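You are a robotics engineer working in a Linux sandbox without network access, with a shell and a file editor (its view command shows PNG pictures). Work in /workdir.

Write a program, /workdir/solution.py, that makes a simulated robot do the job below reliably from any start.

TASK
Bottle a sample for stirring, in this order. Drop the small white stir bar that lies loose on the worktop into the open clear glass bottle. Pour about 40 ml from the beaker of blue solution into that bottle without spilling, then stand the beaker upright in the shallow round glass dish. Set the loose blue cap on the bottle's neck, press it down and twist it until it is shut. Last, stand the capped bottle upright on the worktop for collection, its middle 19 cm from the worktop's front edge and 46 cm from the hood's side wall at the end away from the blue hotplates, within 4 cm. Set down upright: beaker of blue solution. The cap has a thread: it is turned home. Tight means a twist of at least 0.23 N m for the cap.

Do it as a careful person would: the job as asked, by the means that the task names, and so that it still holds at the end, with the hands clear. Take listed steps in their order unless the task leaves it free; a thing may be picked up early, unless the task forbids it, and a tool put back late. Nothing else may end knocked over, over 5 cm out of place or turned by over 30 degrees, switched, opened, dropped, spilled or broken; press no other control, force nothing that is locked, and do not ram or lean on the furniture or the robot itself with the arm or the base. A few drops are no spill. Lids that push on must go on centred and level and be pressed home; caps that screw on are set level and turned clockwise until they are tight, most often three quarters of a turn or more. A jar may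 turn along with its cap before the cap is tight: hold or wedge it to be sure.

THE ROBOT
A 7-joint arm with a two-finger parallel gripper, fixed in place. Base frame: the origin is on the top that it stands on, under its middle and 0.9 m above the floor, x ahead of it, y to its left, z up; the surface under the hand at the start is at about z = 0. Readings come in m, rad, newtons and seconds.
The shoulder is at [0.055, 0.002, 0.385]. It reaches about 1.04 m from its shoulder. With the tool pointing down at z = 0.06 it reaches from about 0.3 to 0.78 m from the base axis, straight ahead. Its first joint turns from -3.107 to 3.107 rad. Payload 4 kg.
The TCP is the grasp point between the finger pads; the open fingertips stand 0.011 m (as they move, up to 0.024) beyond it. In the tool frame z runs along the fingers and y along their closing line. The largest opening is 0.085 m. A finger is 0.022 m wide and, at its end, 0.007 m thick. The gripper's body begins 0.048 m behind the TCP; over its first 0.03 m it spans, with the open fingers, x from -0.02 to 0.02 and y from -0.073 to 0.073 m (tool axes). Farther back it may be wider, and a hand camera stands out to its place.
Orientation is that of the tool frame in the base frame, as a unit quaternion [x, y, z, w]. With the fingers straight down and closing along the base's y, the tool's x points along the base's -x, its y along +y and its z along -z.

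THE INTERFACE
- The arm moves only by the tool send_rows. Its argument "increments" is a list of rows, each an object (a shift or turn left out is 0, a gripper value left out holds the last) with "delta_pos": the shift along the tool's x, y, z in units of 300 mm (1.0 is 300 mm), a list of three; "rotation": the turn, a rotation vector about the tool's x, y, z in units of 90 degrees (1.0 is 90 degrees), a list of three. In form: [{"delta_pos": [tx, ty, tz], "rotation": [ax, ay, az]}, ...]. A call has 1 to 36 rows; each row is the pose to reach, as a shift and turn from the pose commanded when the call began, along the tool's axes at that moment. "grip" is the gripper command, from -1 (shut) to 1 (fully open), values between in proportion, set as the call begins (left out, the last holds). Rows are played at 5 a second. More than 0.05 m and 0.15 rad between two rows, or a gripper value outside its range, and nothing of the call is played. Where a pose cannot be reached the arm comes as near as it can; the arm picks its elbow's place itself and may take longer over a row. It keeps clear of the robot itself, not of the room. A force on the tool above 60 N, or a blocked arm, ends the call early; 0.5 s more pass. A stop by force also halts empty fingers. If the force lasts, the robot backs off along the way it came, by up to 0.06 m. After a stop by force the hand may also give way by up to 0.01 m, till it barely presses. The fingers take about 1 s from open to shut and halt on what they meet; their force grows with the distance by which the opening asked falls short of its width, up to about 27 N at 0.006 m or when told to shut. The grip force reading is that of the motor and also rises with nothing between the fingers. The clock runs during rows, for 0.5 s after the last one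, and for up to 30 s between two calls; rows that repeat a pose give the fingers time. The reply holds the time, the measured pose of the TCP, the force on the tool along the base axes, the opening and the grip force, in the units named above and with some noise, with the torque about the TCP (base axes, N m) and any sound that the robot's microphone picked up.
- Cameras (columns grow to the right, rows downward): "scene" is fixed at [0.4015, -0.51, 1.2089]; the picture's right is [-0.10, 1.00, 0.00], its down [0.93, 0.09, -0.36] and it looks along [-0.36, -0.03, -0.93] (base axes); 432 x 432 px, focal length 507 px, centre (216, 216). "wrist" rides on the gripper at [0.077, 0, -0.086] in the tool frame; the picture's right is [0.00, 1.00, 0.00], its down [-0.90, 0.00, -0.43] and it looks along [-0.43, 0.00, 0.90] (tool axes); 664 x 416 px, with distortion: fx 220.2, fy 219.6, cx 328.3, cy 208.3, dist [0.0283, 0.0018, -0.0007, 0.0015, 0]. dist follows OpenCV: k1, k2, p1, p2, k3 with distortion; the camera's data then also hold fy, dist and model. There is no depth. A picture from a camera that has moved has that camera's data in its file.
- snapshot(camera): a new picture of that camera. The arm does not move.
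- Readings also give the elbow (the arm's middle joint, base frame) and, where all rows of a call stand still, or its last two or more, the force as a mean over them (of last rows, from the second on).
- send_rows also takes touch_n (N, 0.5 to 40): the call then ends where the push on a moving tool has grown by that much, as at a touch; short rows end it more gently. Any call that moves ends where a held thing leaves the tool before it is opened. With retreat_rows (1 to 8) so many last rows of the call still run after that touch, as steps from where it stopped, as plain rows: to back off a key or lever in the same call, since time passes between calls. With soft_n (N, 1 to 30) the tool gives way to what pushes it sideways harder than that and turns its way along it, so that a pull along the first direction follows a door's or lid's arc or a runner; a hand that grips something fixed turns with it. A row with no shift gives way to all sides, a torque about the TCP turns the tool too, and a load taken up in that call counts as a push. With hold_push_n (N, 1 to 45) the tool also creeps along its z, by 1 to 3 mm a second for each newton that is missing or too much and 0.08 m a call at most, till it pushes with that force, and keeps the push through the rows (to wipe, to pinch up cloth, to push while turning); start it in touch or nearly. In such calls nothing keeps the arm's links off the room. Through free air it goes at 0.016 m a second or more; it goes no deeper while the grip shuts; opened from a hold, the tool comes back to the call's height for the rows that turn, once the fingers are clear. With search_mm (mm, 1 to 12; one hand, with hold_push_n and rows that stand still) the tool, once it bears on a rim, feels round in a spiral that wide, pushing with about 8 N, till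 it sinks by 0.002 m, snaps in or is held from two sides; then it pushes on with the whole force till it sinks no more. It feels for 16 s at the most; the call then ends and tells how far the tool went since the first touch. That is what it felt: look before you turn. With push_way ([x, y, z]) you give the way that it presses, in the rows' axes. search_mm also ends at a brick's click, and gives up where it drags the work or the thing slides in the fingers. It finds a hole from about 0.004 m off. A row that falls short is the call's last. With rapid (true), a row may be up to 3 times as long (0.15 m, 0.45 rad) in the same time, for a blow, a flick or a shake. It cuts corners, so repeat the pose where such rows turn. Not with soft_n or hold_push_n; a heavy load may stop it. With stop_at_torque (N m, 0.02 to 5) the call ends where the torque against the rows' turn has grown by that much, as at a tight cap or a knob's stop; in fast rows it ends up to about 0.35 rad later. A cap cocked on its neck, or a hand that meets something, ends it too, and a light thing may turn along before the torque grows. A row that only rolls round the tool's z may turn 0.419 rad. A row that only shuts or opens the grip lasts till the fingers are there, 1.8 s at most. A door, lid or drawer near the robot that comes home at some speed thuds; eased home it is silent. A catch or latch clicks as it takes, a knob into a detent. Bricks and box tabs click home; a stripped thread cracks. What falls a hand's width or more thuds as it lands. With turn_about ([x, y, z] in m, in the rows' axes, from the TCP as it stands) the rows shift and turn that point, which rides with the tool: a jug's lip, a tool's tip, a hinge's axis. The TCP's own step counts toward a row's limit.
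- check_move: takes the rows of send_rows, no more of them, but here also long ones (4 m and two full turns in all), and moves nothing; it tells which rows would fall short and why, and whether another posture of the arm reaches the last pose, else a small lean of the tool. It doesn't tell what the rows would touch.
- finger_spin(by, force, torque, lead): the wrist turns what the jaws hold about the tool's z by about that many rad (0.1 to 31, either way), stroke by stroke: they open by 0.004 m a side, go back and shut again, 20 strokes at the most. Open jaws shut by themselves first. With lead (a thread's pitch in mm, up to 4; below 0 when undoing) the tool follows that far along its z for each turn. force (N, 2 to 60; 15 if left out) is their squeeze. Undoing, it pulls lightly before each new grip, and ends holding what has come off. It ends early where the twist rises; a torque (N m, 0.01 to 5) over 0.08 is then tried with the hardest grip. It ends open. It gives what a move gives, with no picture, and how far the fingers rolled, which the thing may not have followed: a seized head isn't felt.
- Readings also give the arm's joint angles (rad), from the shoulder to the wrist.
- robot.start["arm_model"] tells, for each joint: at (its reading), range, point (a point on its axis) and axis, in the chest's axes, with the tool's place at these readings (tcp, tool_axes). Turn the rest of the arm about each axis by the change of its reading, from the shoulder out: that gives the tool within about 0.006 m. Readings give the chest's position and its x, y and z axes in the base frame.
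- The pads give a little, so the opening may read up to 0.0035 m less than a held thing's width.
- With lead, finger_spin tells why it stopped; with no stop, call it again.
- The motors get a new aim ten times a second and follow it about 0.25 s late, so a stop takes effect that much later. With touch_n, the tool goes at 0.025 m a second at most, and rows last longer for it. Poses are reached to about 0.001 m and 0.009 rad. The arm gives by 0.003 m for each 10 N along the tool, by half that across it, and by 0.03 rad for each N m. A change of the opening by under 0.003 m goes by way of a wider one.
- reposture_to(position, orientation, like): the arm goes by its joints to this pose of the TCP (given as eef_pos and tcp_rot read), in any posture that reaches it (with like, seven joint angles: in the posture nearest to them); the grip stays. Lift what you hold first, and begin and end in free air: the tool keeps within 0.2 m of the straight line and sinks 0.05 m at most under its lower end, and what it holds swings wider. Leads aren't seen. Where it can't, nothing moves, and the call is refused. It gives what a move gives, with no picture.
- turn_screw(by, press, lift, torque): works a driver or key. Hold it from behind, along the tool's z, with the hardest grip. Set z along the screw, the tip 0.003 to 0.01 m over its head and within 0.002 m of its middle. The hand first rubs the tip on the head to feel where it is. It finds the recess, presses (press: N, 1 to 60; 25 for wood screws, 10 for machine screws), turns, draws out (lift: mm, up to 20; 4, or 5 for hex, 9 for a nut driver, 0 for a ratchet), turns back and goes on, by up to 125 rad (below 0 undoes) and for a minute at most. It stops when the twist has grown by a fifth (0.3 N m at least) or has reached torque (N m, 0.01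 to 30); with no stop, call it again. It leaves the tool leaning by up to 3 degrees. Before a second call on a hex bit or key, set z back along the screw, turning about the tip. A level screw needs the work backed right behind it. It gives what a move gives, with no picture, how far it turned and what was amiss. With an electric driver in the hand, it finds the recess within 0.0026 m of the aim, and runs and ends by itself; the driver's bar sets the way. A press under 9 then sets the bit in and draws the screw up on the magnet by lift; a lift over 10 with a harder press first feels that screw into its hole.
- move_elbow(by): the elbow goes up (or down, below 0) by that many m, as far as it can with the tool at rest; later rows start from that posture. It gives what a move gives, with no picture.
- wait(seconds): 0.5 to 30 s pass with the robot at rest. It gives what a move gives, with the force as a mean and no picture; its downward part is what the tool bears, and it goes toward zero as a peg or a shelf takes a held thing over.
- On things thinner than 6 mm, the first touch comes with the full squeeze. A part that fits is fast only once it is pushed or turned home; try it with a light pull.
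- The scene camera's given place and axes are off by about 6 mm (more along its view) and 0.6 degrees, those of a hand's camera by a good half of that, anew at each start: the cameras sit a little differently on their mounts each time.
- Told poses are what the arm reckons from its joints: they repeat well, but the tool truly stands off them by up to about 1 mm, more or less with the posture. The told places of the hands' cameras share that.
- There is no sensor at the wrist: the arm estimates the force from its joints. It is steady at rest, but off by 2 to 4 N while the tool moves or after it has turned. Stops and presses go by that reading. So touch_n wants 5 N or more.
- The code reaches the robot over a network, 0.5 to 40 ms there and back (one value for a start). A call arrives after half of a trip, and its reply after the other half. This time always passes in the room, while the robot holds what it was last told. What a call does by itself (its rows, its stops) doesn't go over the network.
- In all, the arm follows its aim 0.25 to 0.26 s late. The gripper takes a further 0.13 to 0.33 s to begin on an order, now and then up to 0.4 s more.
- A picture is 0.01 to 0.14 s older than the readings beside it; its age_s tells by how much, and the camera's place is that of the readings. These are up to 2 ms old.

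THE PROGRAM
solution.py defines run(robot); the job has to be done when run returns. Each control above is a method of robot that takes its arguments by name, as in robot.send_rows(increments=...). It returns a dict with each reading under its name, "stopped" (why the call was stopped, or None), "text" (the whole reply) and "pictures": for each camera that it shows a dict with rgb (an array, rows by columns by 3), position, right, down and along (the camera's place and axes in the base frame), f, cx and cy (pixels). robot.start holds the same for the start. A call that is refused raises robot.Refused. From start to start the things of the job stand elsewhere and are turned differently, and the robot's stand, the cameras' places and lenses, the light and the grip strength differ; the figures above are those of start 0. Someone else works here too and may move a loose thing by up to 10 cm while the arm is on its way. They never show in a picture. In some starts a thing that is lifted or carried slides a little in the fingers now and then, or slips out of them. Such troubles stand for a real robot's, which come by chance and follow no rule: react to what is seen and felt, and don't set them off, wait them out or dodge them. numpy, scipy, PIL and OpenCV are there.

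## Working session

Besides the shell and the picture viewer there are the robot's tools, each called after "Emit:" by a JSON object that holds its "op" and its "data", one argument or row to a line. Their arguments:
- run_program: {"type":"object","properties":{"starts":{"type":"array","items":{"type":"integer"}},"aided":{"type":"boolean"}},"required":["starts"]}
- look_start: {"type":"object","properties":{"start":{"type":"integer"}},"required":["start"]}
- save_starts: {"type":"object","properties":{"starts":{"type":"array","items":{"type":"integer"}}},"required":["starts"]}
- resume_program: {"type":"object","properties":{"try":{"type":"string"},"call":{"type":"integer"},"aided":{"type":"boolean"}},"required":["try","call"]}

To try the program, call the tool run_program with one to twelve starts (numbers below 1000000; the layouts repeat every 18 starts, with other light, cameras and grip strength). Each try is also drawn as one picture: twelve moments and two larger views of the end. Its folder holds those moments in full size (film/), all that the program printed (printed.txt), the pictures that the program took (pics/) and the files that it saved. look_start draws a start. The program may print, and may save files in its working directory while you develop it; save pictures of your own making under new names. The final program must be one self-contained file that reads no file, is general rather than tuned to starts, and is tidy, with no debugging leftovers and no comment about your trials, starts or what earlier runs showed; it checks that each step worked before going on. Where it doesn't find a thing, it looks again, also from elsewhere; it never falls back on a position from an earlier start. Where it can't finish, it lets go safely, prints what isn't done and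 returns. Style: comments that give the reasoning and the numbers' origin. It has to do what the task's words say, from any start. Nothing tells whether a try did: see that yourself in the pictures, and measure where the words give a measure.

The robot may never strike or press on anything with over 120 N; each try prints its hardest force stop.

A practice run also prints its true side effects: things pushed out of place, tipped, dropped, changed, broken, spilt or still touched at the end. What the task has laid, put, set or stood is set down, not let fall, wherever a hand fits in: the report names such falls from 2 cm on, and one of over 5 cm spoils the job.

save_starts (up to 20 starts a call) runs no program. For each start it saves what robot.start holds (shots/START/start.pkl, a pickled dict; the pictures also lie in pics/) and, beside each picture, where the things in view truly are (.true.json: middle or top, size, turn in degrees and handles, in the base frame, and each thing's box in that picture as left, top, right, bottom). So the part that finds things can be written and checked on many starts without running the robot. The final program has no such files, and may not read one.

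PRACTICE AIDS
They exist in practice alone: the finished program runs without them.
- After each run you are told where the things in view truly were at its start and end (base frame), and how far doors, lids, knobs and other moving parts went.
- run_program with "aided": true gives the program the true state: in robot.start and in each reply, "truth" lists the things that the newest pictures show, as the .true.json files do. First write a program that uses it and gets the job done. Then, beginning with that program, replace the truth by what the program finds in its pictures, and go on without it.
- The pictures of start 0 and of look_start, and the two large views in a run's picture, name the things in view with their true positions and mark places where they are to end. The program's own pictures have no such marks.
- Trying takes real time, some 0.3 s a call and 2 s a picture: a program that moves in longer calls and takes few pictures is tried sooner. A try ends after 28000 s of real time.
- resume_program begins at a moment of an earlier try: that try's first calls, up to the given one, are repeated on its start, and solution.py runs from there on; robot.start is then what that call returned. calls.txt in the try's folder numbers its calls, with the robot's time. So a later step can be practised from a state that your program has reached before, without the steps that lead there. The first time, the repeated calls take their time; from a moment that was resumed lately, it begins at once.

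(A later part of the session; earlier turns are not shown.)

View /workdir/view/a.png

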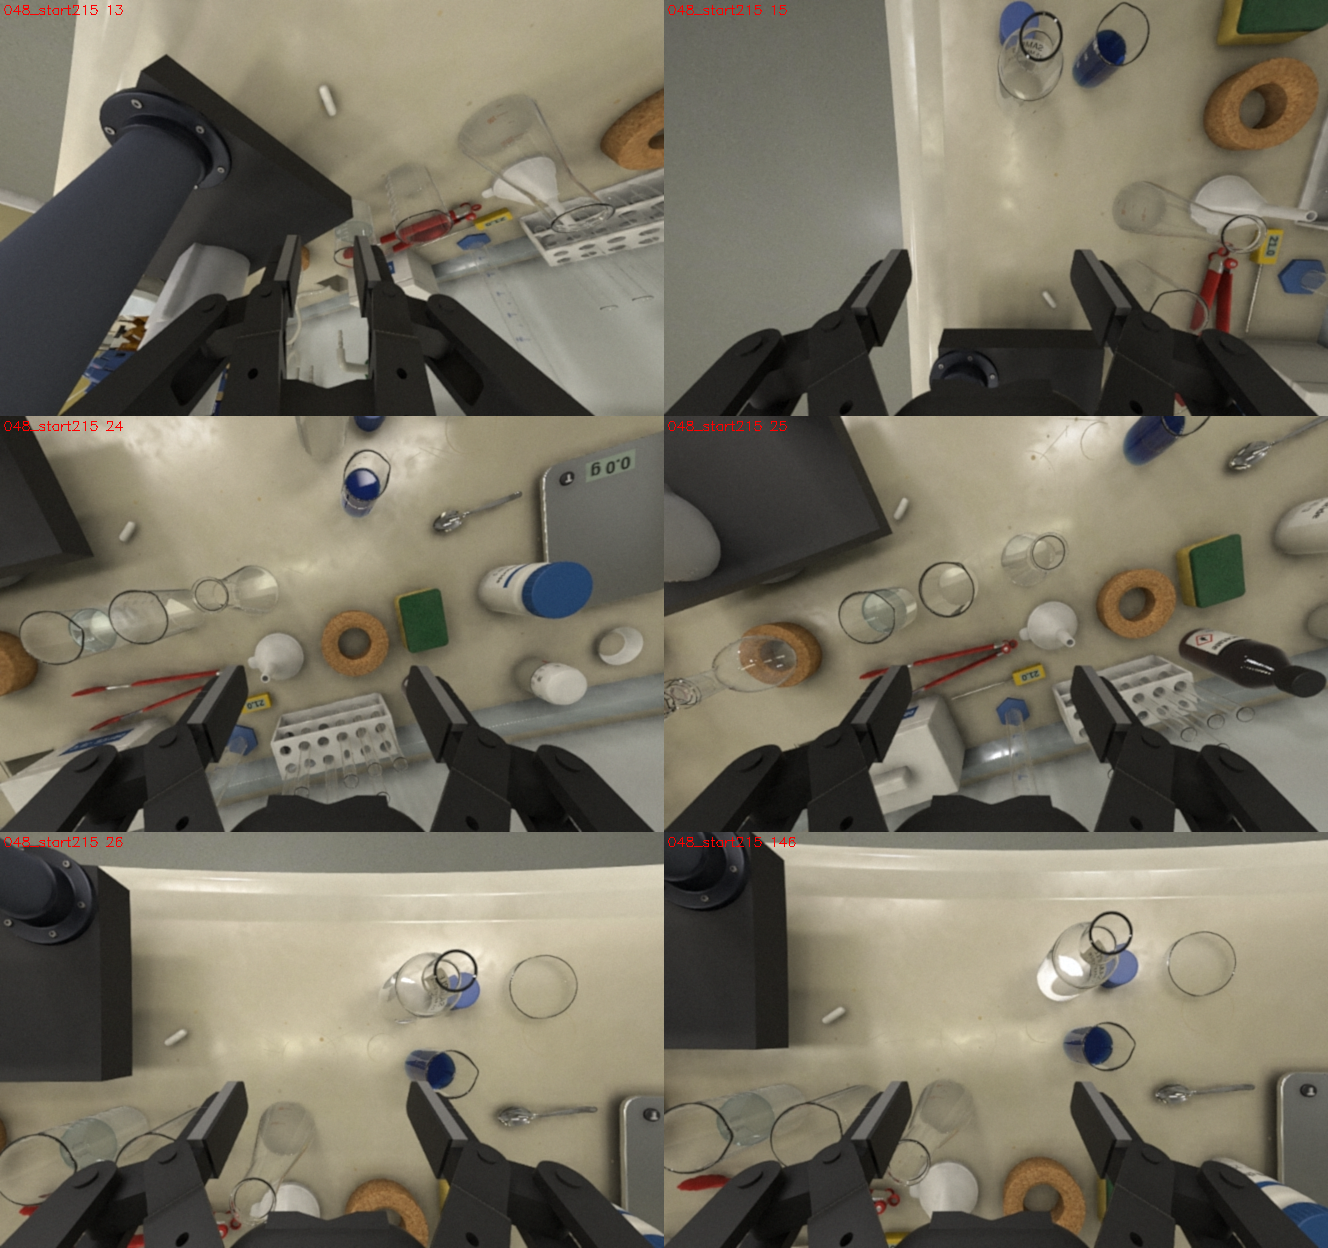

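```bash
cd /workdir; for f in runs/*/log.txt; do l=$(grep -m1 -E "gap 0\.0(0[6-9]|1[01])[0-9]* ff [23]" $f | cut -c1-75); s=$(grep -c "left the tool" $f); echo "$(echo $f | cut -d/ -f2) $l slips=$s"; done | grep gap | awk '{print $1,$5,$6,$7,$9,$NF}' | column -c 200; grep -H "left the tool" runs/*/log.txt | grep -v ">>" | cut -c1-170
```

```text
runs/019_start17/log.txt:  119.9 [0.1157, 0.5795, 0.1609] az126 l45 gap 0.0 ff 19.8 F [0.6, -1.2, 1.2] Tz -0.03 stopped in row 8: the held thing left the tool; the comman
runs/022_start3/log.txt:  344.2 [0.0219, 0.5038, 0.1688] az-170 l0 gap 0.0241 ff 0.1 F [3.0, -2.1, -1.3] Tz 0.1 stopped in row 5: the held thing left the tool; the comman
runs/022_start3/log.txt:  379.7 [0.0228, 0.505, 0.1678] az-170 l-0 gap 0.0394 ff 0.1 F [3.1, -2.4, -4.1] Tz 0.08 stopped in row 5: the held thing left the tool; the comma
runs/022_start3/log.txt:  414.8 [0.0229, 0.5052, 0.1664] az-171 l1 gap 0.0391 ff 0.2 F [1.1, -1.0, -4.8] Tz 0.19 stopped in row 6: the held thing left the tool; the comma
runs/022_start3/log.txt:  450.6 [0.0192, 0.5069, 0.1654] az-170 l0 gap 0.0388 ff 0.0 F [1.5, -1.8, -4.0] Tz 0.2 stopped in row 5: the held thing left the tool; the comman
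runs/022_start4/log.txt:  204.3 [0.0234, 0.4814, 0.1686] az-170 l0 gap 0.028 ff 0.0 F [-2.1, -7.5, -3.4] Tz -0.03 stopped in row 5: the held thing left the tool; the comm
runs/022_start4/log.txt:  239.8 [0.0223, 0.4823, 0.1662] az-170 l-0 gap 0.0377 ff 0.0 F [0.2, -7.7, -3.7] Tz -0.15 stopped in row 4: the held thing left the tool; the com
runs/022_start4/log.txt:  273.7 [0.021, 0.4862, 0.166] az-171 l0 gap 0.0288 ff 0.0 F [-1.4, -7.8, -1.8] Tz -0.12 stopped in row 4: the held thing left the tool; the comma
runs/022_start4/log.txt:  308.8 [0.0195, 0.4914, 0.166] az-171 l1 gap 0.04 ff 0.0 F [-3.9, -8.2, -1.7] Tz -0.13 stopped in row 5: the held thing left the tool; the comman
runs/022_start5/log.txt:  886.2 [-0.0094, 0.4909, 0.1688] az-170 l-0 gap 0.0252 ff 0.1 F [6.3, 1.5, 6.8] Tz 0.37 stopped in row 4: the held thing left the tool; the comma
runs/022_start5/log.txt:  924.9 [-0.0095, 0.4898, 0.1667] az-170 l0 gap 0.0252 ff 0.1 F [5.8, -1.3, 7.0] Tz -0.01 stopped in row 4: the held thing left the tool; the comm
runs/022_start5/log.txt:  959.6 [-0.0103, 0.4879, 0.1665] az-171 l1 gap 0.0252 ff 0.0 F [7.2, 3.5, 7.9] Tz 0.09 stopped in row 5: the held thing left the tool; the comman
runs/022_start5/log.txt:  998.3 [-0.0114, 0.4895, 0.166] az-170 l1 gap 0.0248 ff 0.1 F [2.8, 1.1, 7.7] Tz -0.02 stopped in row 5: the held thing left the tool; the comman
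runs/022_start8/log.txt:  255.0 [0.0323, 0.5093, 0.1694] az-170 l-0 gap 0.0248 ff 0.0 F [-1.2, -0.4, 0.5] Tz 0.26 stopped in row 5: the held thing left the tool; the comm
runs/022_start8/log.txt:  289.8 [0.0325, 0.5102, 0.1673] az-170 l-0 gap 0.0252 ff 0.0 F [1.0, 1.3, -2.2] Tz 0.19 stopped in row 5: the held thing left the tool; the comma
runs/022_start8/log.txt:  324.5 [0.0322, 0.5118, 0.1665] az-171 l0 gap 0.0248 ff 0.0 F [3.3, 2.0, -1.0] Tz 0.27 stopped in row 5: the held thing left the tool; the comman
runs/022_start8/log.txt:  359.5 [0.0349, 0.5141, 0.1671] az-171 l0 gap 0.0248 ff 0.1 F [3.1, 0.6, 0.8] Tz 0.27 stopped in row 6: the held thing left the tool; the command
runs/022_start9/log.txt:  643.1 [0.0025, 0.5194, 0.1702] az-70 l1 gap 0.0248 ff 0.0 F [0.5, -1.3, 0.0] Tz -0.06 stopped in row 6: the held thing left the tool; the comman
runs/022_start9/log.txt:  687.4 [0.004, 0.5194, 0.1684] az-70 l2 gap 0.0243 ff 0.0 F [-0.4, -0.4, -0.6] Tz -0.06 stopped in row 7: the held thing left the tool; the comma
runs/022_start9/log.txt:  740.9 [0.0053, 0.5222, 0.1684] az-91 l2 gap 0.0248 ff 0.0 F [0.5, -0.1, -1.0] Tz 0.02 stopped in row 7: the held thing left the tool; the comman
runs/022_start9/log.txt:  786.2 [0.0051, 0.5303, 0.1672] az-171 l0 gap 0.0355 ff 1.0 F [-1.4, 3.4, 1.8] Tz 0.11 stopped in row 5: the held thing left the tool; the comman
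runs/027_start1/log.txt:  241.7 [-0.0095, 0.5258, 0.1688] az-50 l1 gap 0.0248 ff 0.1 F [-4.3, 2.1, 1.1] Tz 0.1 stopped in row 6: the held thing left the tool; the command
runs/027_start1/log.txt:  280.0 [-0.0084, 0.5242, 0.1678] az-51 l1 gap 0.0248 ff 0.0 F [-1.6, 1.3, 0.2] Tz 0.24 stopped in row 6: the held thing left the tool; the comman
runs/027_start1/log.txt:  323.1 [-0.0067, 0.5283, 0.1657] az-51 l1 gap 0.034 ff 0.0 F [-1.0, -0.5, -0.9] Tz 0.15 stopped in row 5: the held thing left the tool; the comma
runs/027_start1/log.txt:  363.2 [-0.0064, 0.5326, 0.1666] az-51 l1 gap 0.0253 ff 0.1 F [-2.3, 0.9, -0.7] Tz 0.13 stopped in row 6: the held thing left the tool; the comma
runs/027_start10/log.txt:  393.8 [-0.0118, 0.4931, 0.1696] az-50 l1 gap 0.0244 ff 0.1 F [0.8, -0.2, -0.8] Tz 0.21 stopped in row 6: the held thing left the tool; the comm
runs/027_start10/log.txt:  432.3 [-0.0129, 0.4962, 0.1677] az-50 l1 gap 0.0244 ff 0.0 F [1.3, 1.0, -1.7] Tz 0.0 stopped in row 5: the held thing left the tool; the comman
runs/027_start10/log.txt:  476.1 [-0.0117, 0.4972, 0.1664] az-51 l1 gap 0.0376 ff 1.0 F [0.1, 0.7, -1.4] Tz 0.04 stopped in row 5: the held thing left the tool; the comma
runs/027_start10/log.txt:  516.0 [-0.0131, 0.4985, 0.1674] az-51 l2 gap 0.024 ff 0.1 F [1.6, -0.3, -1.7] Tz 0.05 stopped in row 7: the held thing left the tool; the comma
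runs/027_start11/log.txt:  259.6 [0.0082, 0.5117, 0.1686] az-170 l0 gap 0.025 ff 0.0 F [-1.3, -1.4, -0.9] Tz -0.43 stopped in row 5: the held thing left the tool; the com
runs/027_start11/log.txt:  294.0 [0.007, 0.5106, 0.1672] az-170 l1 gap 0.0254 ff 0.1 F [-1.0, -0.8, -2.6] Tz -0.37 stopped in row 6: the held thing left the tool; the com
runs/027_start11/log.txt:  328.7 [0.0078, 0.5093, 0.166] az-171 l1 gap 0.025 ff 0.0 F [-1.4, -1.2, -1.4] Tz -0.45 stopped in row 5: the held thing left the tool; the comm
runs/027_start11/log.txt:  363.6 [0.0101, 0.5122, 0.166] az-171 l1 gap 0.0254 ff 0.0 F [-0.1, -0.5, -1.6] Tz -0.26 stopped in row 5: the held thing left the tool; the com
runs/027_start12/log.txt:  294.1 [-0.0139, 0.5372, 0.1684] az-110 l0 gap 0.0399 ff 0.1 F [2.0, 2.3, -1.5] Tz -0.43 stopped in row 5: the held thing left the tool; the com
runs/027_start12/log.txt:  331.3 [-0.0135, 0.5367, 0.1694] az-110 l2 gap 0.0252 ff 0.0 F [0.2, 3.2, -2.9] Tz -0.44 stopped in row 7: the held thing left the tool; the com
runs/027_start12/log.txt:  369.4 [-0.0135, 0.537, 0.1675] az-111 l2 gap 0.0283 ff 1.5 F [1.7, 4.0, -3.0] Tz -0.65 stopped in row 7: the held thing left the tool; the comm
runs/027_start14/log.txt:  279.8 [0.0237, 0.4895, 0.1694] az-170 l0 gap 0.0279 ff 0.0 F [4.9, 7.1, -3.0] Tz -0.24 the head leant on something, up to 32 N hardest press of
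runs/027_start14/log.txt:  313.3 [0.0243, 0.489, 0.1678] az-170 l0 gap 0.0275 ff 0.1 F [2.1, 6.4, -1.4] Tz -0.12 the head leant on something, up to 33 N hardest press of 
runs/027_start14/log.txt:  346.4 [0.0254, 0.492, 0.1658] az-120 l0 gap 0.0255 ff 0.0 F [3.7, 2.5, -1.6] Tz -0.18 the head leant on something, up to 36 N hardest press of 
runs/027_start14/log.txt:  439.0 [0.0261, 0.4915, 0.1656] az-0 l-0 gap 0.0401 ff 0.0 F [0.6, -0.0, 13.6] Tz 0.0 the head leant on something, up to 25 N hardest press of b
runs/027_start14/log.txt:  442.2 [0.0269, 0.4883, 0.1661] az0 l-0 gap 0.0241 ff 0.5 F [0.5, -3.9, 29.5] Tz 0.09 the head leant on something, up to 31 N hardest press of b
runs/027_start14/log.txt:  455.0 [0.0234, 0.4953, 0.1656] az-170 l0 gap 0.0265 ff 0.4 F [3.9, 6.5, -4.7] Tz -0.1 the head leant on something, up to 30 N hardest press of 
runs/027_start14/log.txt:  595.2 [0.0335, 0.491, 0.1725] az-171 l1 gap 0.0252 ff 0.3 F [3.0, 6.9, 0.4] Tz -0.37 the head leant on something, up to 30 N hardest press of b
runs/027_start14/log.txt:  727.3 [0.0362, 0.4906, 0.1659] az0 l-0 gap 0.0248 ff 0.1 F [-0.8, -1.4, 29.9] Tz -0.16 the head leant on something, up to 29 N hardest press of
runs/027_start14/log.txt:  739.4 [0.0355, 0.4937, 0.1675] az-171 l0 gap 0.0252 ff 0.1 F [3.8, 5.8, -0.9] Tz -0.16 the head leant on something, up to 33 N hardest press of
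runs/027_start14/log.txt:  774.0 [0.0394, 0.4967, 0.1676] az-171 l0 gap 0.0248 ff 0.1 F [3.5, 5.0, -2.0] Tz 0.08 the head leant on something, up to 34 N hardest press of 
runs/027_start15/log.txt:  222.9 [-0.0101, 0.5251, 0.1694] az-170 l0 gap 0.0276 ff 0.1 F [-2.1, 8.4, -9.3] Tz 0.11 stopped in row 6: the held thing left the tool; the com
runs/027_start15/log.txt:  258.1 [-0.01, 0.5251, 0.1673] az-170 l0 gap 0.0284 ff 0.1 F [-1.8, 10.1, -9.1] Tz 0.21 stopped in row 6: the held thing left the tool; the comm
runs/027_start15/log.txt:  294.1 [-0.0109, 0.5287, 0.1667] az-171 l0 gap 0.0268 ff 2.1 F [-2.7, 9.1, -9.0] Tz 0.22 stopped in row 6: the held thing left the tool; the com
runs/027_start15/log.txt:  329.9 [-0.0093, 0.5324, 0.1679] az-170 l1 gap 0.0248 ff 0.1 F [-2.6, 8.6, -9.1] Tz 0.21 stopped in row 6: the held thing left the tool; the com
runs/027_start16/log.txt:  337.3 [0.0189, 0.5605, 0.1713] az-70 l2 gap 0.0249 ff 0.1 F [1.1, -0.3, -0.4] Tz -0.15 stopped in row 7: the held thing left the tool; the comm
runs/027_start16/log.txt:  381.2 [0.0187, 0.562, 0.1685] az-70 l2 gap 0.0252 ff 0.0 F [0.8, 0.7, -2.0] Tz 0.15 stopped in row 7: the held thing left the tool; the command
runs/027_start16/log.txt:  424.6 [0.0231, 0.5659, 0.1667] az-71 l2 gap 0.0252 ff 0.1 F [2.5, 2.2, -0.2] Tz -0.21 stopped in row 6: the held thing left the tool; the comma
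runs/027_start16/log.txt:  468.4 [0.0288, 0.5707, 0.1665] az-70 l2 gap 0.0249 ff 0.0 F [3.0, 0.1, 0.2] Tz -0.28 stopped in row 6: the held thing left the tool; the comman
runs/027_start23/log.txt:  236.2 [-0.0099, 0.4887, 0.1695] az-130 l1 gap 0.0248 ff 0.1 F [-2.1, -1.4, -2.8] Tz -0.36 stopped in row 5: the held thing left the tool; the c
runs/027_start23/log.txt:  271.4 [-0.0083, 0.4885, 0.1672] az-130 l0 gap 0.0244 ff 0.1 F [0.8, 0.1, -2.6] Tz -0.29 stopped in row 5: the held thing left the tool; the com
runs/027_start23/log.txt:  311.3 [-0.0092, 0.4864, 0.1672] az-131 l1 gap 0.0244 ff 0.0 F [-1.6, 1.4, -2.2] Tz -0.29 stopped in row 6: the held thing left the tool; the co
runs/032_start19/log.txt:  205.2 [-0.0454, 0.5085, 0.2153] az106 l38 gap 0.0 ff 24.6 F [2.0, -4.5, -2.7] Tz 0.13 heard: thud stopped in row 11: the held thing left the to
runs/032_start24/log.txt:  251.9 [-0.0379, 0.4148, 0.178] az90 l0 gap 0.0 ff 33.7 F [-0.9, 0.9, 0.2] Tz 0.12 heard: thud stopped in row 4: the held thing left the tool; t
runs/035_start19/log.txt:  349.3 [-0.0078, 0.5248, 0.1698] az-50 l2 gap 0.0148 ff 0.0 F [2.8, -1.6, 0.6] Tz -0.13 stopped in row 6: the held thing left the tool; the comm
runs/035_start19/log.txt:  390.7 [-0.0076, 0.5262, 0.1673] az-50 l1 gap 0.014 ff 0.0 F [-1.1, -0.7, -2.7] Tz 0.03 stopped in row 6: the held thing left the tool; the comm
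runs/035_start19/log.txt:  437.2 [-0.0083, 0.5288, 0.1661] az-170 l0 gap 0.014 ff 0.1 F [0.6, 4.4, 3.8] Tz -0.06 stopped in row 5: the held thing left the tool; the comma
runs/035_start19/log.txt:  472.4 [-0.0107, 0.5348, 0.1658] az-170 l0 gap 0.0143 ff 0.1 F [0.3, 3.4, 3.7] Tz 0.04 stopped in row 5: the held thing left the tool; the comma
runs/035_start20/log.txt:  250.9 [0.0073, 0.4805, 0.1694] az-170 l-0 gap 0.0139 ff 0.0 F [0.8, 4.4, -0.4] Tz -0.11 stopped in row 5: the held thing left the tool; the com
runs/035_start20/log.txt:  286.7 [0.0076, 0.4813, 0.1672] az-170 l0 gap 0.018 ff 0.2 F [-1.3, 4.2, 0.9] Tz -0.29 stopped in row 5: the held thing left the tool; the comma
runs/035_start20/log.txt:  312.0 [0.0063, 0.4783, 0.1668] az0 l0 gap 0.0151 ff 0.3 F [-0.1, -4.6, 41.8] Tz -0.26 stopped in row 5: the held thing left the tool; the comma
runs/035_start20/log.txt:  322.8 [0.005, 0.4819, 0.1666] az-170 l0 gap 0.0177 ff 0.0 F [1.0, 4.0, -1.0] Tz -0.26 stopped in row 5: the held thing left the tool; the comma
runs/035_start20/log.txt:  360.1 [0.004, 0.4818, 0.1671] az-170 l-0 gap 0.0148 ff 0.0 F [-0.1, 3.8, 1.9] Tz -0.26 stopped in row 6: the held thing left the tool; the comm
runs/035_start20/log.txt:  431.7 [0.0197, 0.487, 0.166] az-113 l-0 gap 0.0183 ff 0.2 F [-0.8, 1.3, 1.5] Tz 0.01 stopped in row 4: the held thing left the tool; the comman
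runs/035_start20/log.txt:  455.2 [0.0179, 0.4858, 0.1656] az-0 l0 gap 0.0273 ff 0.0 F [-1.3, 0.2, 27.9] Tz 0.07 stopped in row 3: the held thing left the tool; the comman
runs/035_start20/log.txt:  459.3 [0.0173, 0.4801, 0.165] az0 l0 gap 0.0293 ff 0.2 F [0.4, -4.9, 41.7] Tz 0.01 stopped in row 3: the held thing left the tool; the commande
runs/035_start20/log.txt:  469.8 [0.0165, 0.489, 0.1663] az-170 l0 gap 0.0183 ff 0.1 F [-0.7, 4.7, 1.0] Tz -0.06 stopped in row 6: the held thing left the tool; the comma
runs/035_start20/log.txt:  507.0 [0.0239, 0.4773, 0.1663] az0 l0 gap 0.0148 ff 0.1 F [-0.2, 0.4, 2.3] Tz -0.15 stopped in row 2: the held thing left the tool; the command
runs/035_start20/log.txt:  532.0 [0.0229, 0.4809, 0.1662] az-5 l-0 gap 0.0136 ff 0.6 F [0.8, -0.6, 2.7] Tz 0.0 stopped in row 3: the held thing left the tool; the command
runs/035_start20/log.txt:  564.5 [0.0238, 0.4821, 0.1665] az-171 l-0 gap 0.0183 ff 0.1 F [1.2, 4.6, 0.2] Tz -0.07 stopped in row 5: the held thing left the tool; the comm
runs/035_start20/log.txt:  602.3 [0.0274, 0.4799, 0.1663] az-171 l1 gap 0.0183 ff 0.5 F [0.2, 3.5, 2.6] Tz -0.19 stopped in row 6: the held thing left the tool; the comma
runs/035_start27/log.txt:  297.2 [0.0024, 0.5223, 0.1674] az-70 l2 gap 0.0205 ff 0.0 F [-1.5, 0.3, 1.2] Tz -0.02 stopped in row 6: the held thing left the tool; the comma
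runs/035_start27/log.txt:  342.4 [0.0024, 0.5201, 0.1677] az-71 l2 gap 0.0145 ff 0.0 F [-0.9, -0.6, -0.7] Tz 0.03 stopped in row 7: the held thing left the tool; the comm
runs/035_start27/log.txt:  388.8 [0.0065, 0.5227, 0.1677] az-71 l2 gap 0.0152 ff 0.1 F [0.2, -0.3, -0.8] Tz -0.04 stopped in row 7: the held thing left the tool; the comm
runs/035_start28/log.txt:  353.8 [-0.0136, 0.4955, 0.1681] az-50 l1 gap 0.018 ff 0.0 F [0.1, 0.0, -2.0] Tz 0.0 stopped in row 6: the held thing left the tool; the command
runs/035_start28/log.txt:  396.1 [-0.0105, 0.4968, 0.166] az-129 l-0 gap 0.0145 ff 0.1 F [-1.8, -0.1, -2.6] Tz 0.01 stopped in row 6: the held thing left the tool; the co
runs/035_start28/log.txt:  431.4 [-0.0136, 0.4954, 0.1667] az-171 l0 gap 0.0151 ff 0.1 F [-4.7, -2.5, -0.5] Tz 0.0 stopped in row 5: the held thing left the tool; the com
runs/035_start28/log.txt:  466.1 [-0.0201, 0.4986, 0.1667] az-170 l0 gap 0.0148 ff 0.1 F [-2.5, -1.5, -0.8] Tz -0.12 stopped in row 5: the held thing left the tool; the c
runs/035_start29/log.txt:  342.4 [0.0078, 0.5118, 0.1672] az-170 l0 gap 0.0149 ff 0.1 F [4.5, 4.1, -3.4] Tz 0.12 stopped in row 5: the held thing left the tool; the comma
runs/035_start29/log.txt:  378.8 [0.0058, 0.512, 0.1686] az-171 l1 gap 0.0144 ff 0.0 F [4.5, 4.7, -2.8] Tz 0.33 stopped in row 7: the held thing left the tool; the comman
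runs/035_start29/log.txt:  413.9 [0.0089, 0.5131, 0.1667] az-170 l1 gap 0.0151 ff 0.1 F [4.3, 3.7, -1.7] Tz 0.25 stopped in row 6: the held thing left the tool; the comma
runs/035_start29/log.txt:  449.1 [0.0051, 0.5193, 0.1668] az-171 l1 gap 0.0149 ff 0.1 F [4.4, 3.6, -3.1] Tz 0.14 stopped in row 6: the held thing left the tool; the comma
runs/035_start30/log.txt:  286.4 [-0.0128, 0.5375, 0.1699] az-130 l1 gap 0.0148 ff 0.1 F [-6.9, 3.0, 0.3] Tz 0.05 stopped in row 6: the held thing left the tool; the comm
< truncated lines 89-169 >
...ing left the tool; the comm
runs/043_start201/log.txt:  323.7 [0.0227, 0.5029, 0.1673] az-170 l0 gap 0.0148 ff 0.6 F [0.7, 0.7, 4.0] Tz 0.33 stopped in row 5: the held thing left the tool; the comma
runs/043_start201/log.txt:  356.0 [0.0217, 0.5037, 0.1661] az-119 l-0 gap 0.0184 ff 0.4 F [2.7, -0.8, 2.1] Tz 0.28 stopped in row 5: the held thing left the tool; the com
runs/043_start201/log.txt:  391.3 [0.0193, 0.5039, 0.1661] az-170 l0 gap 0.0148 ff 0.0 F [1.4, -1.6, 1.4] Tz 0.2 stopped in row 4: the held thing left the tool; the comma
runs/043_start201/log.txt:  435.1 [0.0113, 0.5082, 0.1663] az-170 l0 gap 0.0144 ff 0.0 F [1.1, 0.8, -0.5] Tz 0.24 stopped in row 5: the held thing left the tool; the comm
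runs/043_start201/log.txt:  499.3 [0.0066, 0.5132, 0.1663] az0 l-0 gap 0.0177 ff 0.0 F [-0.1, 2.4, 0.5] Tz 0.04 stopped in row 3: the held thing left the tool; the comman
runs/043_start201/log.txt:  527.2 [0.0116, 0.5159, 0.1661] az-111 l-0 gap 0.0181 ff 1.0 F [0.2, -0.6, 3.9] Tz 0.06 stopped in row 3: the held thing left the tool; the com
runs/043_start202/log.txt:  220.4 [0.024, 0.4794, 0.1721] az0 l-0 gap 0.0148 ff 0.0 F [0.2, 0.0, -1.5] Tz -0.05 stopped in row 4: the held thing left the tool; the comman
runs/043_start202/log.txt:  242.0 [0.0214, 0.4819, 0.1716] az0 l0 gap 0.0152 ff 0.1 F [1.4, -6.2, 42.6] Tz -0.14 stopped in row 8: the held thing left the tool; the comma
runs/043_start202/log.txt:  272.9 [0.0224, 0.4818, 0.1707] az-170 l0 gap 0.014 ff 0.0 F [1.3, -2.9, -2.6] Tz 0.21 stopped in row 5: the held thing left the tool; the comm
runs/043_start202/log.txt:  307.6 [0.0225, 0.4825, 0.1682] az-170 l0 gap 0.0176 ff 0.0 F [-0.6, -4.5, -1.0] Tz 0.14 stopped in row 5: the held thing left the tool; the co
runs/043_start202/log.txt:  337.6 [0.0217, 0.4816, 0.1684] az0 l0 gap 0.0148 ff 0.1 F [-2.3, 0.7, 0.0] Tz -0.07 stopped in row 6: the held thing left the tool; the comman
runs/043_start202/log.txt:  367.0 [0.0221, 0.4867, 0.1667] az-150 l0 gap 0.0148 ff 0.0 F [-1.5, -1.8, -0.7] Tz 0.17 stopped in row 4: the held thing left the tool; the co
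runs/043_start202/log.txt:  392.5 [0.0203, 0.482, 0.1666] az0 l0 gap 0.0148 ff 0.3 F [-0.3, -3.0, 30.2] Tz 0.09 stopped in row 3: the held thing left the tool; the comman
runs/043_start202/log.txt:  413.9 [0.0216, 0.4811, 0.1665] az-0 l0 gap 0.0152 ff 0.1 F [1.1, 0.7, 1.8] Tz 0.08 stopped in row 1: the held thing left the tool; the command
runs/043_start202/log.txt:  446.1 [0.0223, 0.4867, 0.1674] az-171 l1 gap 0.0176 ff 0.1 F [2.4, -3.7, -0.8] Tz 0.28 stopped in row 5: the held thing left the tool; the com
runs/043_start203/log.txt:  227.2 [-0.0102, 0.4885, 0.1688] az-130 l0 gap 0.0148 ff 0.1 F [3.3, 1.1, -2.1] Tz -0.06 stopped in row 5: the held thing left the tool; the co
runs/043_start203/log.txt:  264.1 [-0.0091, 0.4878, 0.1679] az-130 l1 gap 0.0148 ff 0.1 F [2.5, 1.4, -6.6] Tz 0.16 stopped in row 6: the held thing left the tool; the com
runs/043_start203/log.txt:  305.2 [-0.0077, 0.4883, 0.1658] az-131 l1 gap 0.0139 ff 0.2 F [-0.3, 2.0, -6.2] Tz 0.18 stopped in row 6: the held thing left the tool; the co
runs/043_start203/log.txt:  342.2 [-0.0057, 0.4865, 0.1673] az-131 l2 gap 0.0148 ff 0.0 F [0.2, 2.2, -2.8] Tz 0.09 stopped in row 6: the held thing left the tool; the com
runs/043_start204/log.txt:  272.4 [0.0299, 0.4915, 0.1698] az-70 l2 gap 0.0248 ff 0.1 F [0.1, 0.3, 0.8] Tz 0.02 stopped in row 6: the held thing left the tool; the comman
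runs/043_start204/log.txt:  321.9 [0.0303, 0.4959, 0.167] az-150 l0 gap 0.0151 ff 0.1 F [0.1, -1.0, -2.8] Tz 0.27 stopped in row 5: the held thing left the tool; the comm
runs/043_start204/log.txt:  356.9 [0.0301, 0.4955, 0.1665] az-171 l-0 gap 0.0145 ff 0.1 F [-0.4, -1.4, -6.1] Tz 0.28 stopped in row 5: the held thing left the tool; the c
runs/043_start204/log.txt:  391.9 [0.0324, 0.5007, 0.1659] az-171 l0 gap 0.0147 ff 0.1 F [-2.7, -1.8, -4.8] Tz 0.57 stopped in row 5: the held thing left the tool; the co
runs/043_start204/log.txt:  426.8 [0.0345, 0.5025, 0.1668] az-170 l0 gap 0.0147 ff 0.2 F [-0.7, -2.7, -4.5] Tz 0.54 stopped in row 5: the held thing left the tool; the co
runs/043_start205/log.txt:  293.0 [0.0328, 0.5631, 0.1694] az-70 l2 gap 0.015 ff 0.3 F [2.4, -0.9, 1.6] Tz 0.14 stopped in row 6: the held thing left the tool; the comman
runs/043_start205/log.txt:  338.0 [0.0318, 0.5637, 0.1694] az-70 l1 gap 0.015 ff 0.1 F [1.2, 0.1, -0.8] Tz 0.06 stopped in row 7: the held thing left the tool; the comman
runs/043_start205/log.txt:  383.2 [0.0337, 0.5632, 0.167] az-71 l2 gap 0.015 ff 0.2 F [0.8, -2.6, 1.7] Tz 0.09 stopped in row 7: the held thing left the tool; the command
runs/043_start205/log.txt:  428.5 [0.0368, 0.5693, 0.1668] az-71 l1 gap 0.0296 ff 0.1 F [-0.3, -0.8, -0.9] Tz -0.01 stopped in row 6: the held thing left the tool; the co
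runs/043_start206/log.txt:  282.0 [0.0314, 0.5103, 0.1693] az-170 l0 gap 0.0152 ff 0.0 F [-1.4, -1.9, 1.0] Tz 0.05 stopped in row 5: the held thing left the tool; the com
runs/043_start206/log.txt:  317.3 [0.0309, 0.5101, 0.1673] az-170 l0 gap 0.0152 ff 0.1 F [-0.3, -3.1, -0.2] Tz 0.03 stopped in row 5: the held thing left the tool; the co
runs/043_start206/log.txt:  352.3 [0.0322, 0.5109, 0.166] az-170 l0 gap 0.0147 ff 0.1 F [-2.2, -1.6, 0.2] Tz -0.02 stopped in row 5: the held thing left the tool; the com
runs/043_start206/log.txt:  387.5 [0.0336, 0.5124, 0.1667] az-171 l0 gap 0.0145 ff 0.1 F [-1.4, -3.3, -0.5] Tz 0.19 stopped in row 5: the held thing left the tool; the co
runs/043_start208/log.txt:  221.3 [-0.0112, 0.4939, 0.1688] az-170 l-0 gap 0.0149 ff 0.0 F [-6.3, -6.0, 0.9] Tz 0.59 stopped in row 4: the held thing left the tool; the c
runs/043_start208/log.txt:  255.8 [-0.0118, 0.4943, 0.167] az-170 l-0 gap 0.0144 ff 0.2 F [-3.7, -5.1, 3.0] Tz 0.26 stopped in row 4: the held thing left the tool; the co
runs/043_start208/log.txt:  292.0 [-0.0108, 0.4912, 0.1685] az-170 l0 gap 0.0232 ff 2.2 F [-4.6, -2.0, 1.8] Tz 0.57 stopped in row 6: the held thing left the tool; the co
runs/043_start208/log.txt:  323.6 [-0.0116, 0.4957, 0.1658] az-122 l-0 gap 0.0144 ff 0.0 F [-2.1, -1.8, 1.9] Tz 0.34 stopped in row 5: the held thing left the tool; the c
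runs/043_start208/log.txt:  367.1 [-0.0149, 0.4885, 0.1666] az-171 l0 gap 0.0149 ff 0.1 F [-6.2, -2.8, 1.1] Tz 0.11 stopped in row 5: the held thing left the tool; the co
runs/043_start209/log.txt:  239.0 [0.0082, 0.5115, 0.169] az-170 l0 gap 0.0148 ff 0.0 F [-2.2, 0.9, 1.9] Tz 0.24 stopped in row 4: the held thing left the tool; the comma
runs/043_start209/log.txt:  315.4 [0.0066, 0.5077, 0.1661] az-171 l0 gap 0.0145 ff 0.0 F [-3.2, 1.0, 0.3] Tz 0.18 stopped in row 5: the held thing left the tool; the comm
runs/043_start209/log.txt:  350.7 [0.0068, 0.5039, 0.1668] az-171 l1 gap 0.0148 ff 0.0 F [-2.3, 1.9, 0.7] Tz 0.19 stopped in row 6: the held thing left the tool; the comm
runs/043_start210/log.txt:  325.3 [-0.0132, 0.5401, 0.1691] az-170 l-0 gap 0.0179 ff 0.1 F [0.6, -2.2, -2.2] Tz -0.6 stopped in row 5: the held thing left the tool; the c
runs/043_start210/log.txt:  360.6 [-0.0132, 0.5398, 0.167] az-170 l-0 gap 0.014 ff 0.1 F [2.3, -3.5, -2.9] Tz -0.49 stopped in row 5: the held thing left the tool; the co
runs/043_start210/log.txt:  395.3 [-0.0147, 0.541, 0.1665] az-170 l0 gap 0.0148 ff 0.1 F [-2.5, -1.2, -1.6] Tz -0.83 stopped in row 5: the held thing left the tool; the c
runs/043_start210/log.txt:  426.4 [-0.0099, 0.5473, 0.1662] az-112 l-0 gap 0.0143 ff 0.0 F [2.6, -0.9, 4.3] Tz -0.38 stopped in row 4: the held thing left the tool; the c
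runs/043_start211/log.txt:  280.5 [0.0203, 0.5162, 0.1698] az-70 l1 gap 0.0144 ff 0.1 F [-1.1, -0.6, 0.0] Tz -0.03 stopped in row 5: the held thing left the tool; the com
runs/043_start211/log.txt:  328.1 [0.0212, 0.5131, 0.168] az-70 l1 gap 0.0144 ff 0.1 F [2.3, -0.5, 0.8] Tz -0.12 stopped in row 6: the held thing left the tool; the comma
runs/043_start211/log.txt:  426.4 [0.0243, 0.5192, 0.1671] az-71 l1 gap 0.0147 ff 0.0 F [-0.6, -1.1, -1.8] Tz -0.11 stopped in row 6: the held thing left the tool; the co
runs/048_start213/log.txt:  271.1 [-0.0125, 0.5239, 0.1688] az-170 l-0 gap 0.0148 ff 0.1 F [0.8, -2.8, -4.2] Tz -0.09 stopped in row 5: the held thing left the tool; the 
runs/048_start213/log.txt:  306.0 [-0.0116, 0.5242, 0.1668] az-170 l0 gap 0.0148 ff 0.0 F [0.4, -2.6, -5.6] Tz -0.11 stopped in row 5: the held thing left the tool; the c
runs/048_start213/log.txt:  346.3 [-0.0122, 0.526, 0.166] az-171 l0 gap 0.0151 ff 0.1 F [0.0, -3.0, -4.6] Tz -0.17 stopped in row 6: the held thing left the tool; the com
runs/048_start213/log.txt:  382.1 [-0.0119, 0.5279, 0.1659] az-171 l1 gap 0.0148 ff 0.0 F [-0.2, -2.3, -4.9] Tz 0.04 stopped in row 6: the held thing left the tool; the c
runs/048_start214/log.txt:  303.0 [0.0161, 0.5622, 0.1698] az-70 l1 gap 0.0152 ff 0.1 F [1.4, 1.6, 0.9] Tz 0.25 stopped in row 6: the held thing left the tool; the comman
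runs/048_start214/log.txt:  351.6 [0.0161, 0.5629, 0.168] az-70 l1 gap 0.0152 ff 0.0 F [-0.7, 0.3, 0.2] Tz 0.05 stopped in row 6: the held thing left the tool; the comman
runs/048_start214/log.txt:  400.1 [0.0178, 0.567, 0.1669] az-70 l2 gap 0.0148 ff 0.0 F [1.4, 0.4, 0.1] Tz 0.18 stopped in row 6: the held thing left the tool; the command
runs/048_start214/log.txt:  447.6 [0.0185, 0.5696, 0.1671] az-70 l2 gap 0.0148 ff 0.0 F [-2.5, 1.3, 1.7] Tz 0.04 stopped in row 6: the held thing left the tool; the comma
runs/048_start215/log.txt:  82.5 [0.0279, 0.2652, 0.2165] az135 l-24 gap 0.0 ff 25.6 F [-0.2, -2.5, -1.4] Tz 0.0 heard: thud stopped in row 11: the held thing left the to
runs/048_start216/log.txt:  383.6 [-0.0012, 0.4959, 0.169] az-170 l0 gap 0.0144 ff 0.1 F [-1.8, 1.6, 5.3] Tz -0.05 stopped in row 4: the held thing left the tool; the com
runs/048_start216/log.txt:  422.1 [-0.0027, 0.496, 0.1676] az-170 l0 gap 0.0144 ff 0.0 F [-1.9, 3.2, 4.4] Tz -0.12 stopped in row 5: the held thing left the tool; the com
runs/048_start216/log.txt:  456.7 [-0.0022, 0.4941, 0.1662] az-171 l0 gap 0.0144 ff 0.0 F [-2.4, 0.0, 6.4] Tz -0.2 stopped in row 5: the held thing left the tool; the com
runs/048_start216/log.txt:  496.9 [-0.0034, 0.4915, 0.1662] az-170 l0 gap 0.0144 ff 0.0 F [-1.6, 1.5, 6.4] Tz -0.02 stopped in row 5: the held thing left the tool; the co
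runs/048_start217/log.txt:  351.8 [-0.0089, 0.5257, 0.1693] az-50 l1 gap 0.0152 ff 0.1 F [1.9, -2.0, -1.8] Tz -0.03 stopped in row 6: the held thing left the tool; the co
runs/048_start217/log.txt:  395.4 [-0.0082, 0.5256, 0.1674] az-50 l1 gap 0.0152 ff 0.1 F [-1.7, -0.2, 2.0] Tz -0.22 stopped in row 6: the held thing left the tool; the co
runs/048_start217/log.txt:  444.3 [-0.0086, 0.5286, 0.1679] az-51 l1 gap 0.0148 ff 0.1 F [0.1, -1.0, 0.1] Tz -0.24 stopped in row 6: the held thing left the tool; the com
runs/048_start217/log.txt:  484.5 [-0.0097, 0.532, 0.1672] az-51 l1 gap 0.0152 ff 0.0 F [-0.7, -1.2, 1.1] Tz -0.05 stopped in row 6: the held thing left the tool; the com
runs/048_start303/log.txt:  242.0 [-0.0096, 0.5243, 0.1689] az-96 l-0 gap 0.0284 ff 0.0 F [-1.3, 2.5, -2.1] Tz -0.21 stopped in row 15: the held thing left the tool; the 
runs/048_start303/log.txt:  276.3 [-0.0122, 0.5255, 0.1682] az-170 l-0 gap 0.018 ff 0.0 F [1.1, 3.5, -2.0] Tz -0.15 stopped in row 5: the held thing left the tool; the co
runs/048_start303/log.txt:  316.7 [-0.0115, 0.5247, 0.1659] az-170 l0 gap 0.0176 ff 0.1 F [0.2, 3.8, -3.2] Tz -0.01 stopped in row 5: the held thing left the tool; the co
runs/048_start303/log.txt:  352.9 [-0.0118, 0.5274, 0.1665] az-171 l0 gap 0.0176 ff 0.0 F [1.7, 4.9, -2.5] Tz -0.07 stopped in row 6: the held thing left the tool; the co
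runs/048_start303/log.txt:  379.1 [-0.0132, 0.5301, 0.166] az-0 l-0 gap 0.0152 ff 0.6 F [-2.5, -0.8, 0.8] Tz -0.06 stopped in row 1: the held thing left the tool; the com
runs/048_start303/log.txt:  407.5 [-0.0067, 0.534, 0.1661] az-108 l-0 gap 0.0184 ff 0.1 F [0.8, 2.5, 1.0] Tz -0.02 stopped in row 3: the held thing left the tool; the com
runs/048_start325/log.txt:  341.7 [-0.0085, 0.5261, 0.171] az-50 l1 gap 0.0151 ff 0.1 F [1.4, -1.3, -1.2] Tz 0.23 stopped in row 6: the held thing left the tool; the comm
runs/048_start325/log.txt:  382.9 [-0.0074, 0.5269, 0.1694] az-50 l2 gap 0.0148 ff 0.1 F [1.1, -3.0, -0.7] Tz 0.18 stopped in row 6: the held thing left the tool; the com
runs/048_start325/log.txt:  429.4 [-0.0066, 0.5301, 0.1677] az-51 l1 gap 0.0148 ff 0.1 F [1.4, -1.3, 0.0] Tz 0.12 stopped in row 5: the held thing left the tool; the comm
runs/048_start325/log.txt:  474.1 [-0.0041, 0.5321, 0.1681] az-51 l1 gap 0.0144 ff 0.0 F [0.2, -0.7, 0.6] Tz 0.16 stopped in row 6: the held thing left the tool; the comm
runs/048_start342/log.txt:  569.2 [-0.0009, 0.4965, 0.1693] az-170 l-0 gap 0.015 ff 0.1 F [-3.3, 2.3, -6.7] Tz 0.47 stopped in row 5: the held thing left the tool; the co
runs/048_start342/log.txt:  609.0 [-0.0004, 0.4964, 0.1673] az-170 l-0 gap 0.0143 ff 0.0 F [-3.8, 2.9, -8.3] Tz 0.49 stopped in row 6: the held thing left the tool; the c
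runs/048_start342/log.txt:  643.6 [0.0007, 0.4962, 0.1663] az-171 l0 gap 0.0143 ff 0.1 F [-3.5, 3.7, -5.6] Tz 0.58 stopped in row 5: the held thing left the tool; the com
runs/048_start342/log.txt:  677.0 [0.0005, 0.4975, 0.1664] az-23 l-0 gap 0.0143 ff 0.0 F [-2.2, -0.2, 3.4] Tz 0.1 stopped in row 5: the held thing left the tool; the comm
runs/048_start342/log.txt:  709.3 [0.0011, 0.498, 0.1667] az-171 l0 gap 0.0143 ff 0.0 F [-1.8, 3.3, -9.9] Tz 0.45 stopped in row 6: the held thing left the tool; the comm
runs/048_start352/log.txt:  326.0 [-0.0105, 0.494, 0.1695] az-50 l1 gap 0.014 ff 0.1 F [1.3, 2.0, 0.3] Tz 0.37 stopped in row 6: the held thing left the tool; the command
runs/048_start352/log.txt:  369.2 [-0.0119, 0.4948, 0.1674] az-51 l1 gap 0.0284 ff 0.2 F [0.0, 0.9, 0.7] Tz -0.05 stopped in row 6: the held thing left the tool; the comm
runs/048_start352/log.txt:  418.5 [-0.0115, 0.4972, 0.1691] az-51 l2 gap 0.0266 ff 0.9 F [0.0, 1.7, -2.7] Tz 0.11 stopped in row 7: the held thing left the tool; the comm
runs/048_start352/log.txt:  466.1 [-0.0111, 0.4953, 0.1668] az-51 l2 gap 0.0187 ff 0.1 F [-1.2, -0.2, 0.9] Tz 0.08 stopped in row 7: the held thing left the tool; the com
runs/048_start352/log.txt:  530.1 [-0.0137, 0.5087, 0.1666] az-51 l1 gap 0.0144 ff 0.1 F [-0.4, -0.2, -0.4] Tz -0.24 stopped in row 6: the held thing left the tool; the c
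runs/048_start352/log.txt:  587.8 [-0.012, 0.5168, 0.1665] az-51 l1 gap 0.014 ff 0.0 F [0.3, 2.5, 0.8] Tz -0.05 stopped in row 7: the held thing left the tool; the comman
runs/048_start352/log.txt:  645.5 [-0.0179, 0.5333, 0.1664] az-51 l1 gap 0.014 ff 0.0 F [0.4, 2.0, -2.8] Tz -0.02 stopped in row 6: the held thing left the tool; the comm
runs/048_start352/log.txt:  704.9 [-0.0226, 0.5475, 0.1689] az-51 l2 gap 0.0137 ff 0.0 F [0.3, 0.5, -0.3] Tz 0.01 stopped in row 7: the held thing left the tool; the commbash: column: command not found
```

```bash
cd /workdir; for f in runs/03[2-9]*/log.txt runs/04*/log.txt; do grep -m1 -E "gap 0\.0(0[6-9]|1[01])[0-9]* ff [23]" $f | awk '{print $6,$8}'; done | sort | uniq -c | tr '\n' ';'; echo; for r in 032_start19 032_start24; do grep -B4 -m1 "thud stopped" runs/$r/log.txt | cut -c1-130; echo; done; grep -l "thud" runs/*/log.txt | tr '\n' ' '
```

```text
      2 l-0 0.0099;      4 l-0 0.0101;      2 l-12 0.0099;      1 l-24 0.0092;      1 l-24 0.0096;      3 l-24 0.0099;      1 l0 0.0091;      1 l0 0.0095;      1 l0 0.0099;      6 l0 0.0101;      1 l12 0.0092;      1 l12 0.0094;      1 l12 0.0095;      1 l60 0.0096;
CALL empty_hand []
  202.3 [-0.0189, 0.5179, 0.215] az40 l60 gap 0.0092 ff 29.7 F [3.1, -2.4, -2.3] Tz 0.09 q [1.728, 1.1, -0.86, 1.834, 1.696, 1.751
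CALL plan []
END plan cost 0.0012 0.1s
  205.2 [-0.0454, 0.5085, 0.2153] az106 l38 gap 0.0 ff 24.6 F [2.0, -4.5, -2.7] Tz 0.13 heard: thud stopped in row 11: the held th

CALL plan []
END plan cost 0.0004 0.1s
  249.8 [-0.0375, 0.414, 0.2155] az90 l-0 gap 0.0091 ff 41.4 F [0.2, 1.5, -0.2] Tz 0.07 q [1.056, 1.005, -1.367, 1.833, -2.093, -1
  250.7 [-0.0375, 0.414, 0.2157] az90 l0 gap 0.0091 ff 41.8 F [0.1, 1.4, -0.6] Tz 0.09 q [1.056, 1.004, -1.367, 1.834, -2.093, -1.
  251.9 [-0.0379, 0.4148, 0.178] az90 l0 gap 0.0 ff 33.7 F [-0.9, 0.9, 0.2] Tz 0.12 heard: thud stopped in row 4: the held thing l

runs/018_start6/log.txt runs/019_start0/log.txt runs/019_start13/log.txt runs/019_start7/log.txt runs/022_start3/log.txt runs/022_start4/log.txt runs/022_start5/log.txt runs/022_start8/log.txt runs/022_start9/log.txt runs/027_start1/log.txt runs/027_start10/log.txt runs/027_start11/log.txt runs/027_start12/log.txt runs/027_start14/log.txt runs/027_start16/log.txt runs/027_start23/log.txt runs/032_start19/log.txt runs/032_start24/log.txt runs/035_start19/log.txt runs/035_start20/log.txt runs/035_start27/log.txt runs/035_start28/log.txt runs/035_start29/log.txt runs/035_start30/log.txt runs/035_start33/log.txt runs/035_start35/log.txt runs/035_start37/log.txt runs/042_start41/log.txt runs/042_start42/log.txt runs/042_start43/log.txt runs/042_start44/log.txt runs/042_start45/log.txt runs/042_start48/log.txt runs/043_start200/log.txt runs/043_start201/log.txt runs/043_start202/log.txt runs/043_start203/log.txt runs/043_start204/log.txt runs/043_start205/log.txt runs/043_start206/log.txt runs/043_start208/log.txt runs/043_start209/log.txt runs/043_start210/log.txt runs/043_start211/log.txt runs/048_start213/log.txt runs/048_start214/log.txt runs/048_start215/log.txt runs/048_start216/log.txt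 runs/048_start217/log.txt runs/048_start303/log.txt runs/048_start325/log.txt runs/048_start342/log.txt runs/048_start352/log.txt 
```

```bash
cd /workdir; for r in 032_start19 032_start24; do awk '/thud stopped/{print; exit} /gap 0\.0(0[6-9]|1[01])/{print}' runs/$r/log.txt | awk '{printf "%s z%s %s %s; ", $1,$4,$6,$8}'; echo; grep ">> Trouble" runs/$r/log.txt | head -3; done; for r in 043_start200 048_start213; do grep -m6 "thud" runs/$r/log.txt | sed 's/ q \[.*//' | cut -c1-150; done
```

```text
81.4 z0.026] l0 0.0101; 84.1 z0.2151] l0 0.0101; 89.2 z0.2146] l40 0.0095; 91.8 z0.1845] l60 0.0095; 93.7 z0.215] l40 0.0095; 96.3 z0.1841] l60 0.0095; 98.2 z0.2149] l40 0.0092; 100.7 z0.1842] l60 0.0092; 101.8 z0.2154] l60 0.0092; 107.8 z0.2154] l0 0.0092; 108.8 z0.2157] l0 0.0092; 111.3 z0.0517] l0 0.0092; 115.2 z0.0242] l0 0.0092; 182.1 z0.0266] l0 0.0092; 184.8 z0.2149] l0 0.0092; 190.1 z0.2149] l40 0.0092; 192.6 z0.1849] l60 0.0092; 194.4 z0.2148] l40 0.0092; 196.9 z0.1847] l60 0.0092; 198.7 z0.2157] l40 0.0092; 201.2 z0.1848] l60 0.0092; 202.3 z0.215] l60 0.0092; 205.2 z0.2153] l38 0.0; 
>> Trouble: the bottle's mouth does not show under the bar.
>> Trouble: the bottle's mouth does not show under the bar.
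104.2 z0.0267] l0 0.0095; 107.0 z0.2148] l0 0.0095; 112.2 z0.2151] l40 0.0095; 113.5 z0.2151] l40 0.0095; 114.4 z0.235] l40 0.0095; 116.2 z0.2349] l40 0.0095; 118.1 z0.2349] l40 0.0095; 120.0 z0.2351] l40 0.0095; 122.1 z0.215] l40 0.0095; 124.6 z0.1844] l60 0.0095; 126.8 z0.2157] l40 0.0095; 129.3 z0.1844] l60 0.0095; 131.3 z0.2149] l40 0.0095; 133.8 z0.1843] l60 0.0095; 135.1 z0.2159] l60 0.0095; 138.7 z0.2153] l-0 0.0095; 139.6 z0.2155] l0 0.0095; 142.2 z0.0517] l0 0.0095; 146.0 z0.0266] l0 0.0095; 225.7 z0.0266] l-0 0.0091; 228.5 z0.2153] l-0 0.0091; 233.4 z0.2154] l40 0.0091; 235.9 z0.1842] l60 0.0091; 238.0 z0.2153] l40 0.0091; 240.5 z0.1841] l60 0.0091; 242.5 z0.2151] l40 0.0091; 245.0 z0.1843] l60 0.0091; 246.2 z0.2154] l60 0.0091; 249.8 z0.2155] l-0 0.0091; 250.7 z0.2157] l0 0.0091; 251.9 z0.178] l0 0.0; 
>> Trouble: the bottle's mouth does not show under the bar.
>> Trouble: the bottle's mouth does not show under the bar.
  91.2 [-0.0044, 0.4698, 0.1689] az40 l36 gap 0.0228 ff 0.1 F [1.1, -1.5, 0.7] Tz 0.25 heard: thud
  103.7 [-0.0256, 0.5294, 0.1661] az-20 l48 gap 0.0223 ff 0.0 F [-0.2, 0.6, 1.2] Tz -0.06 heard: thud
```

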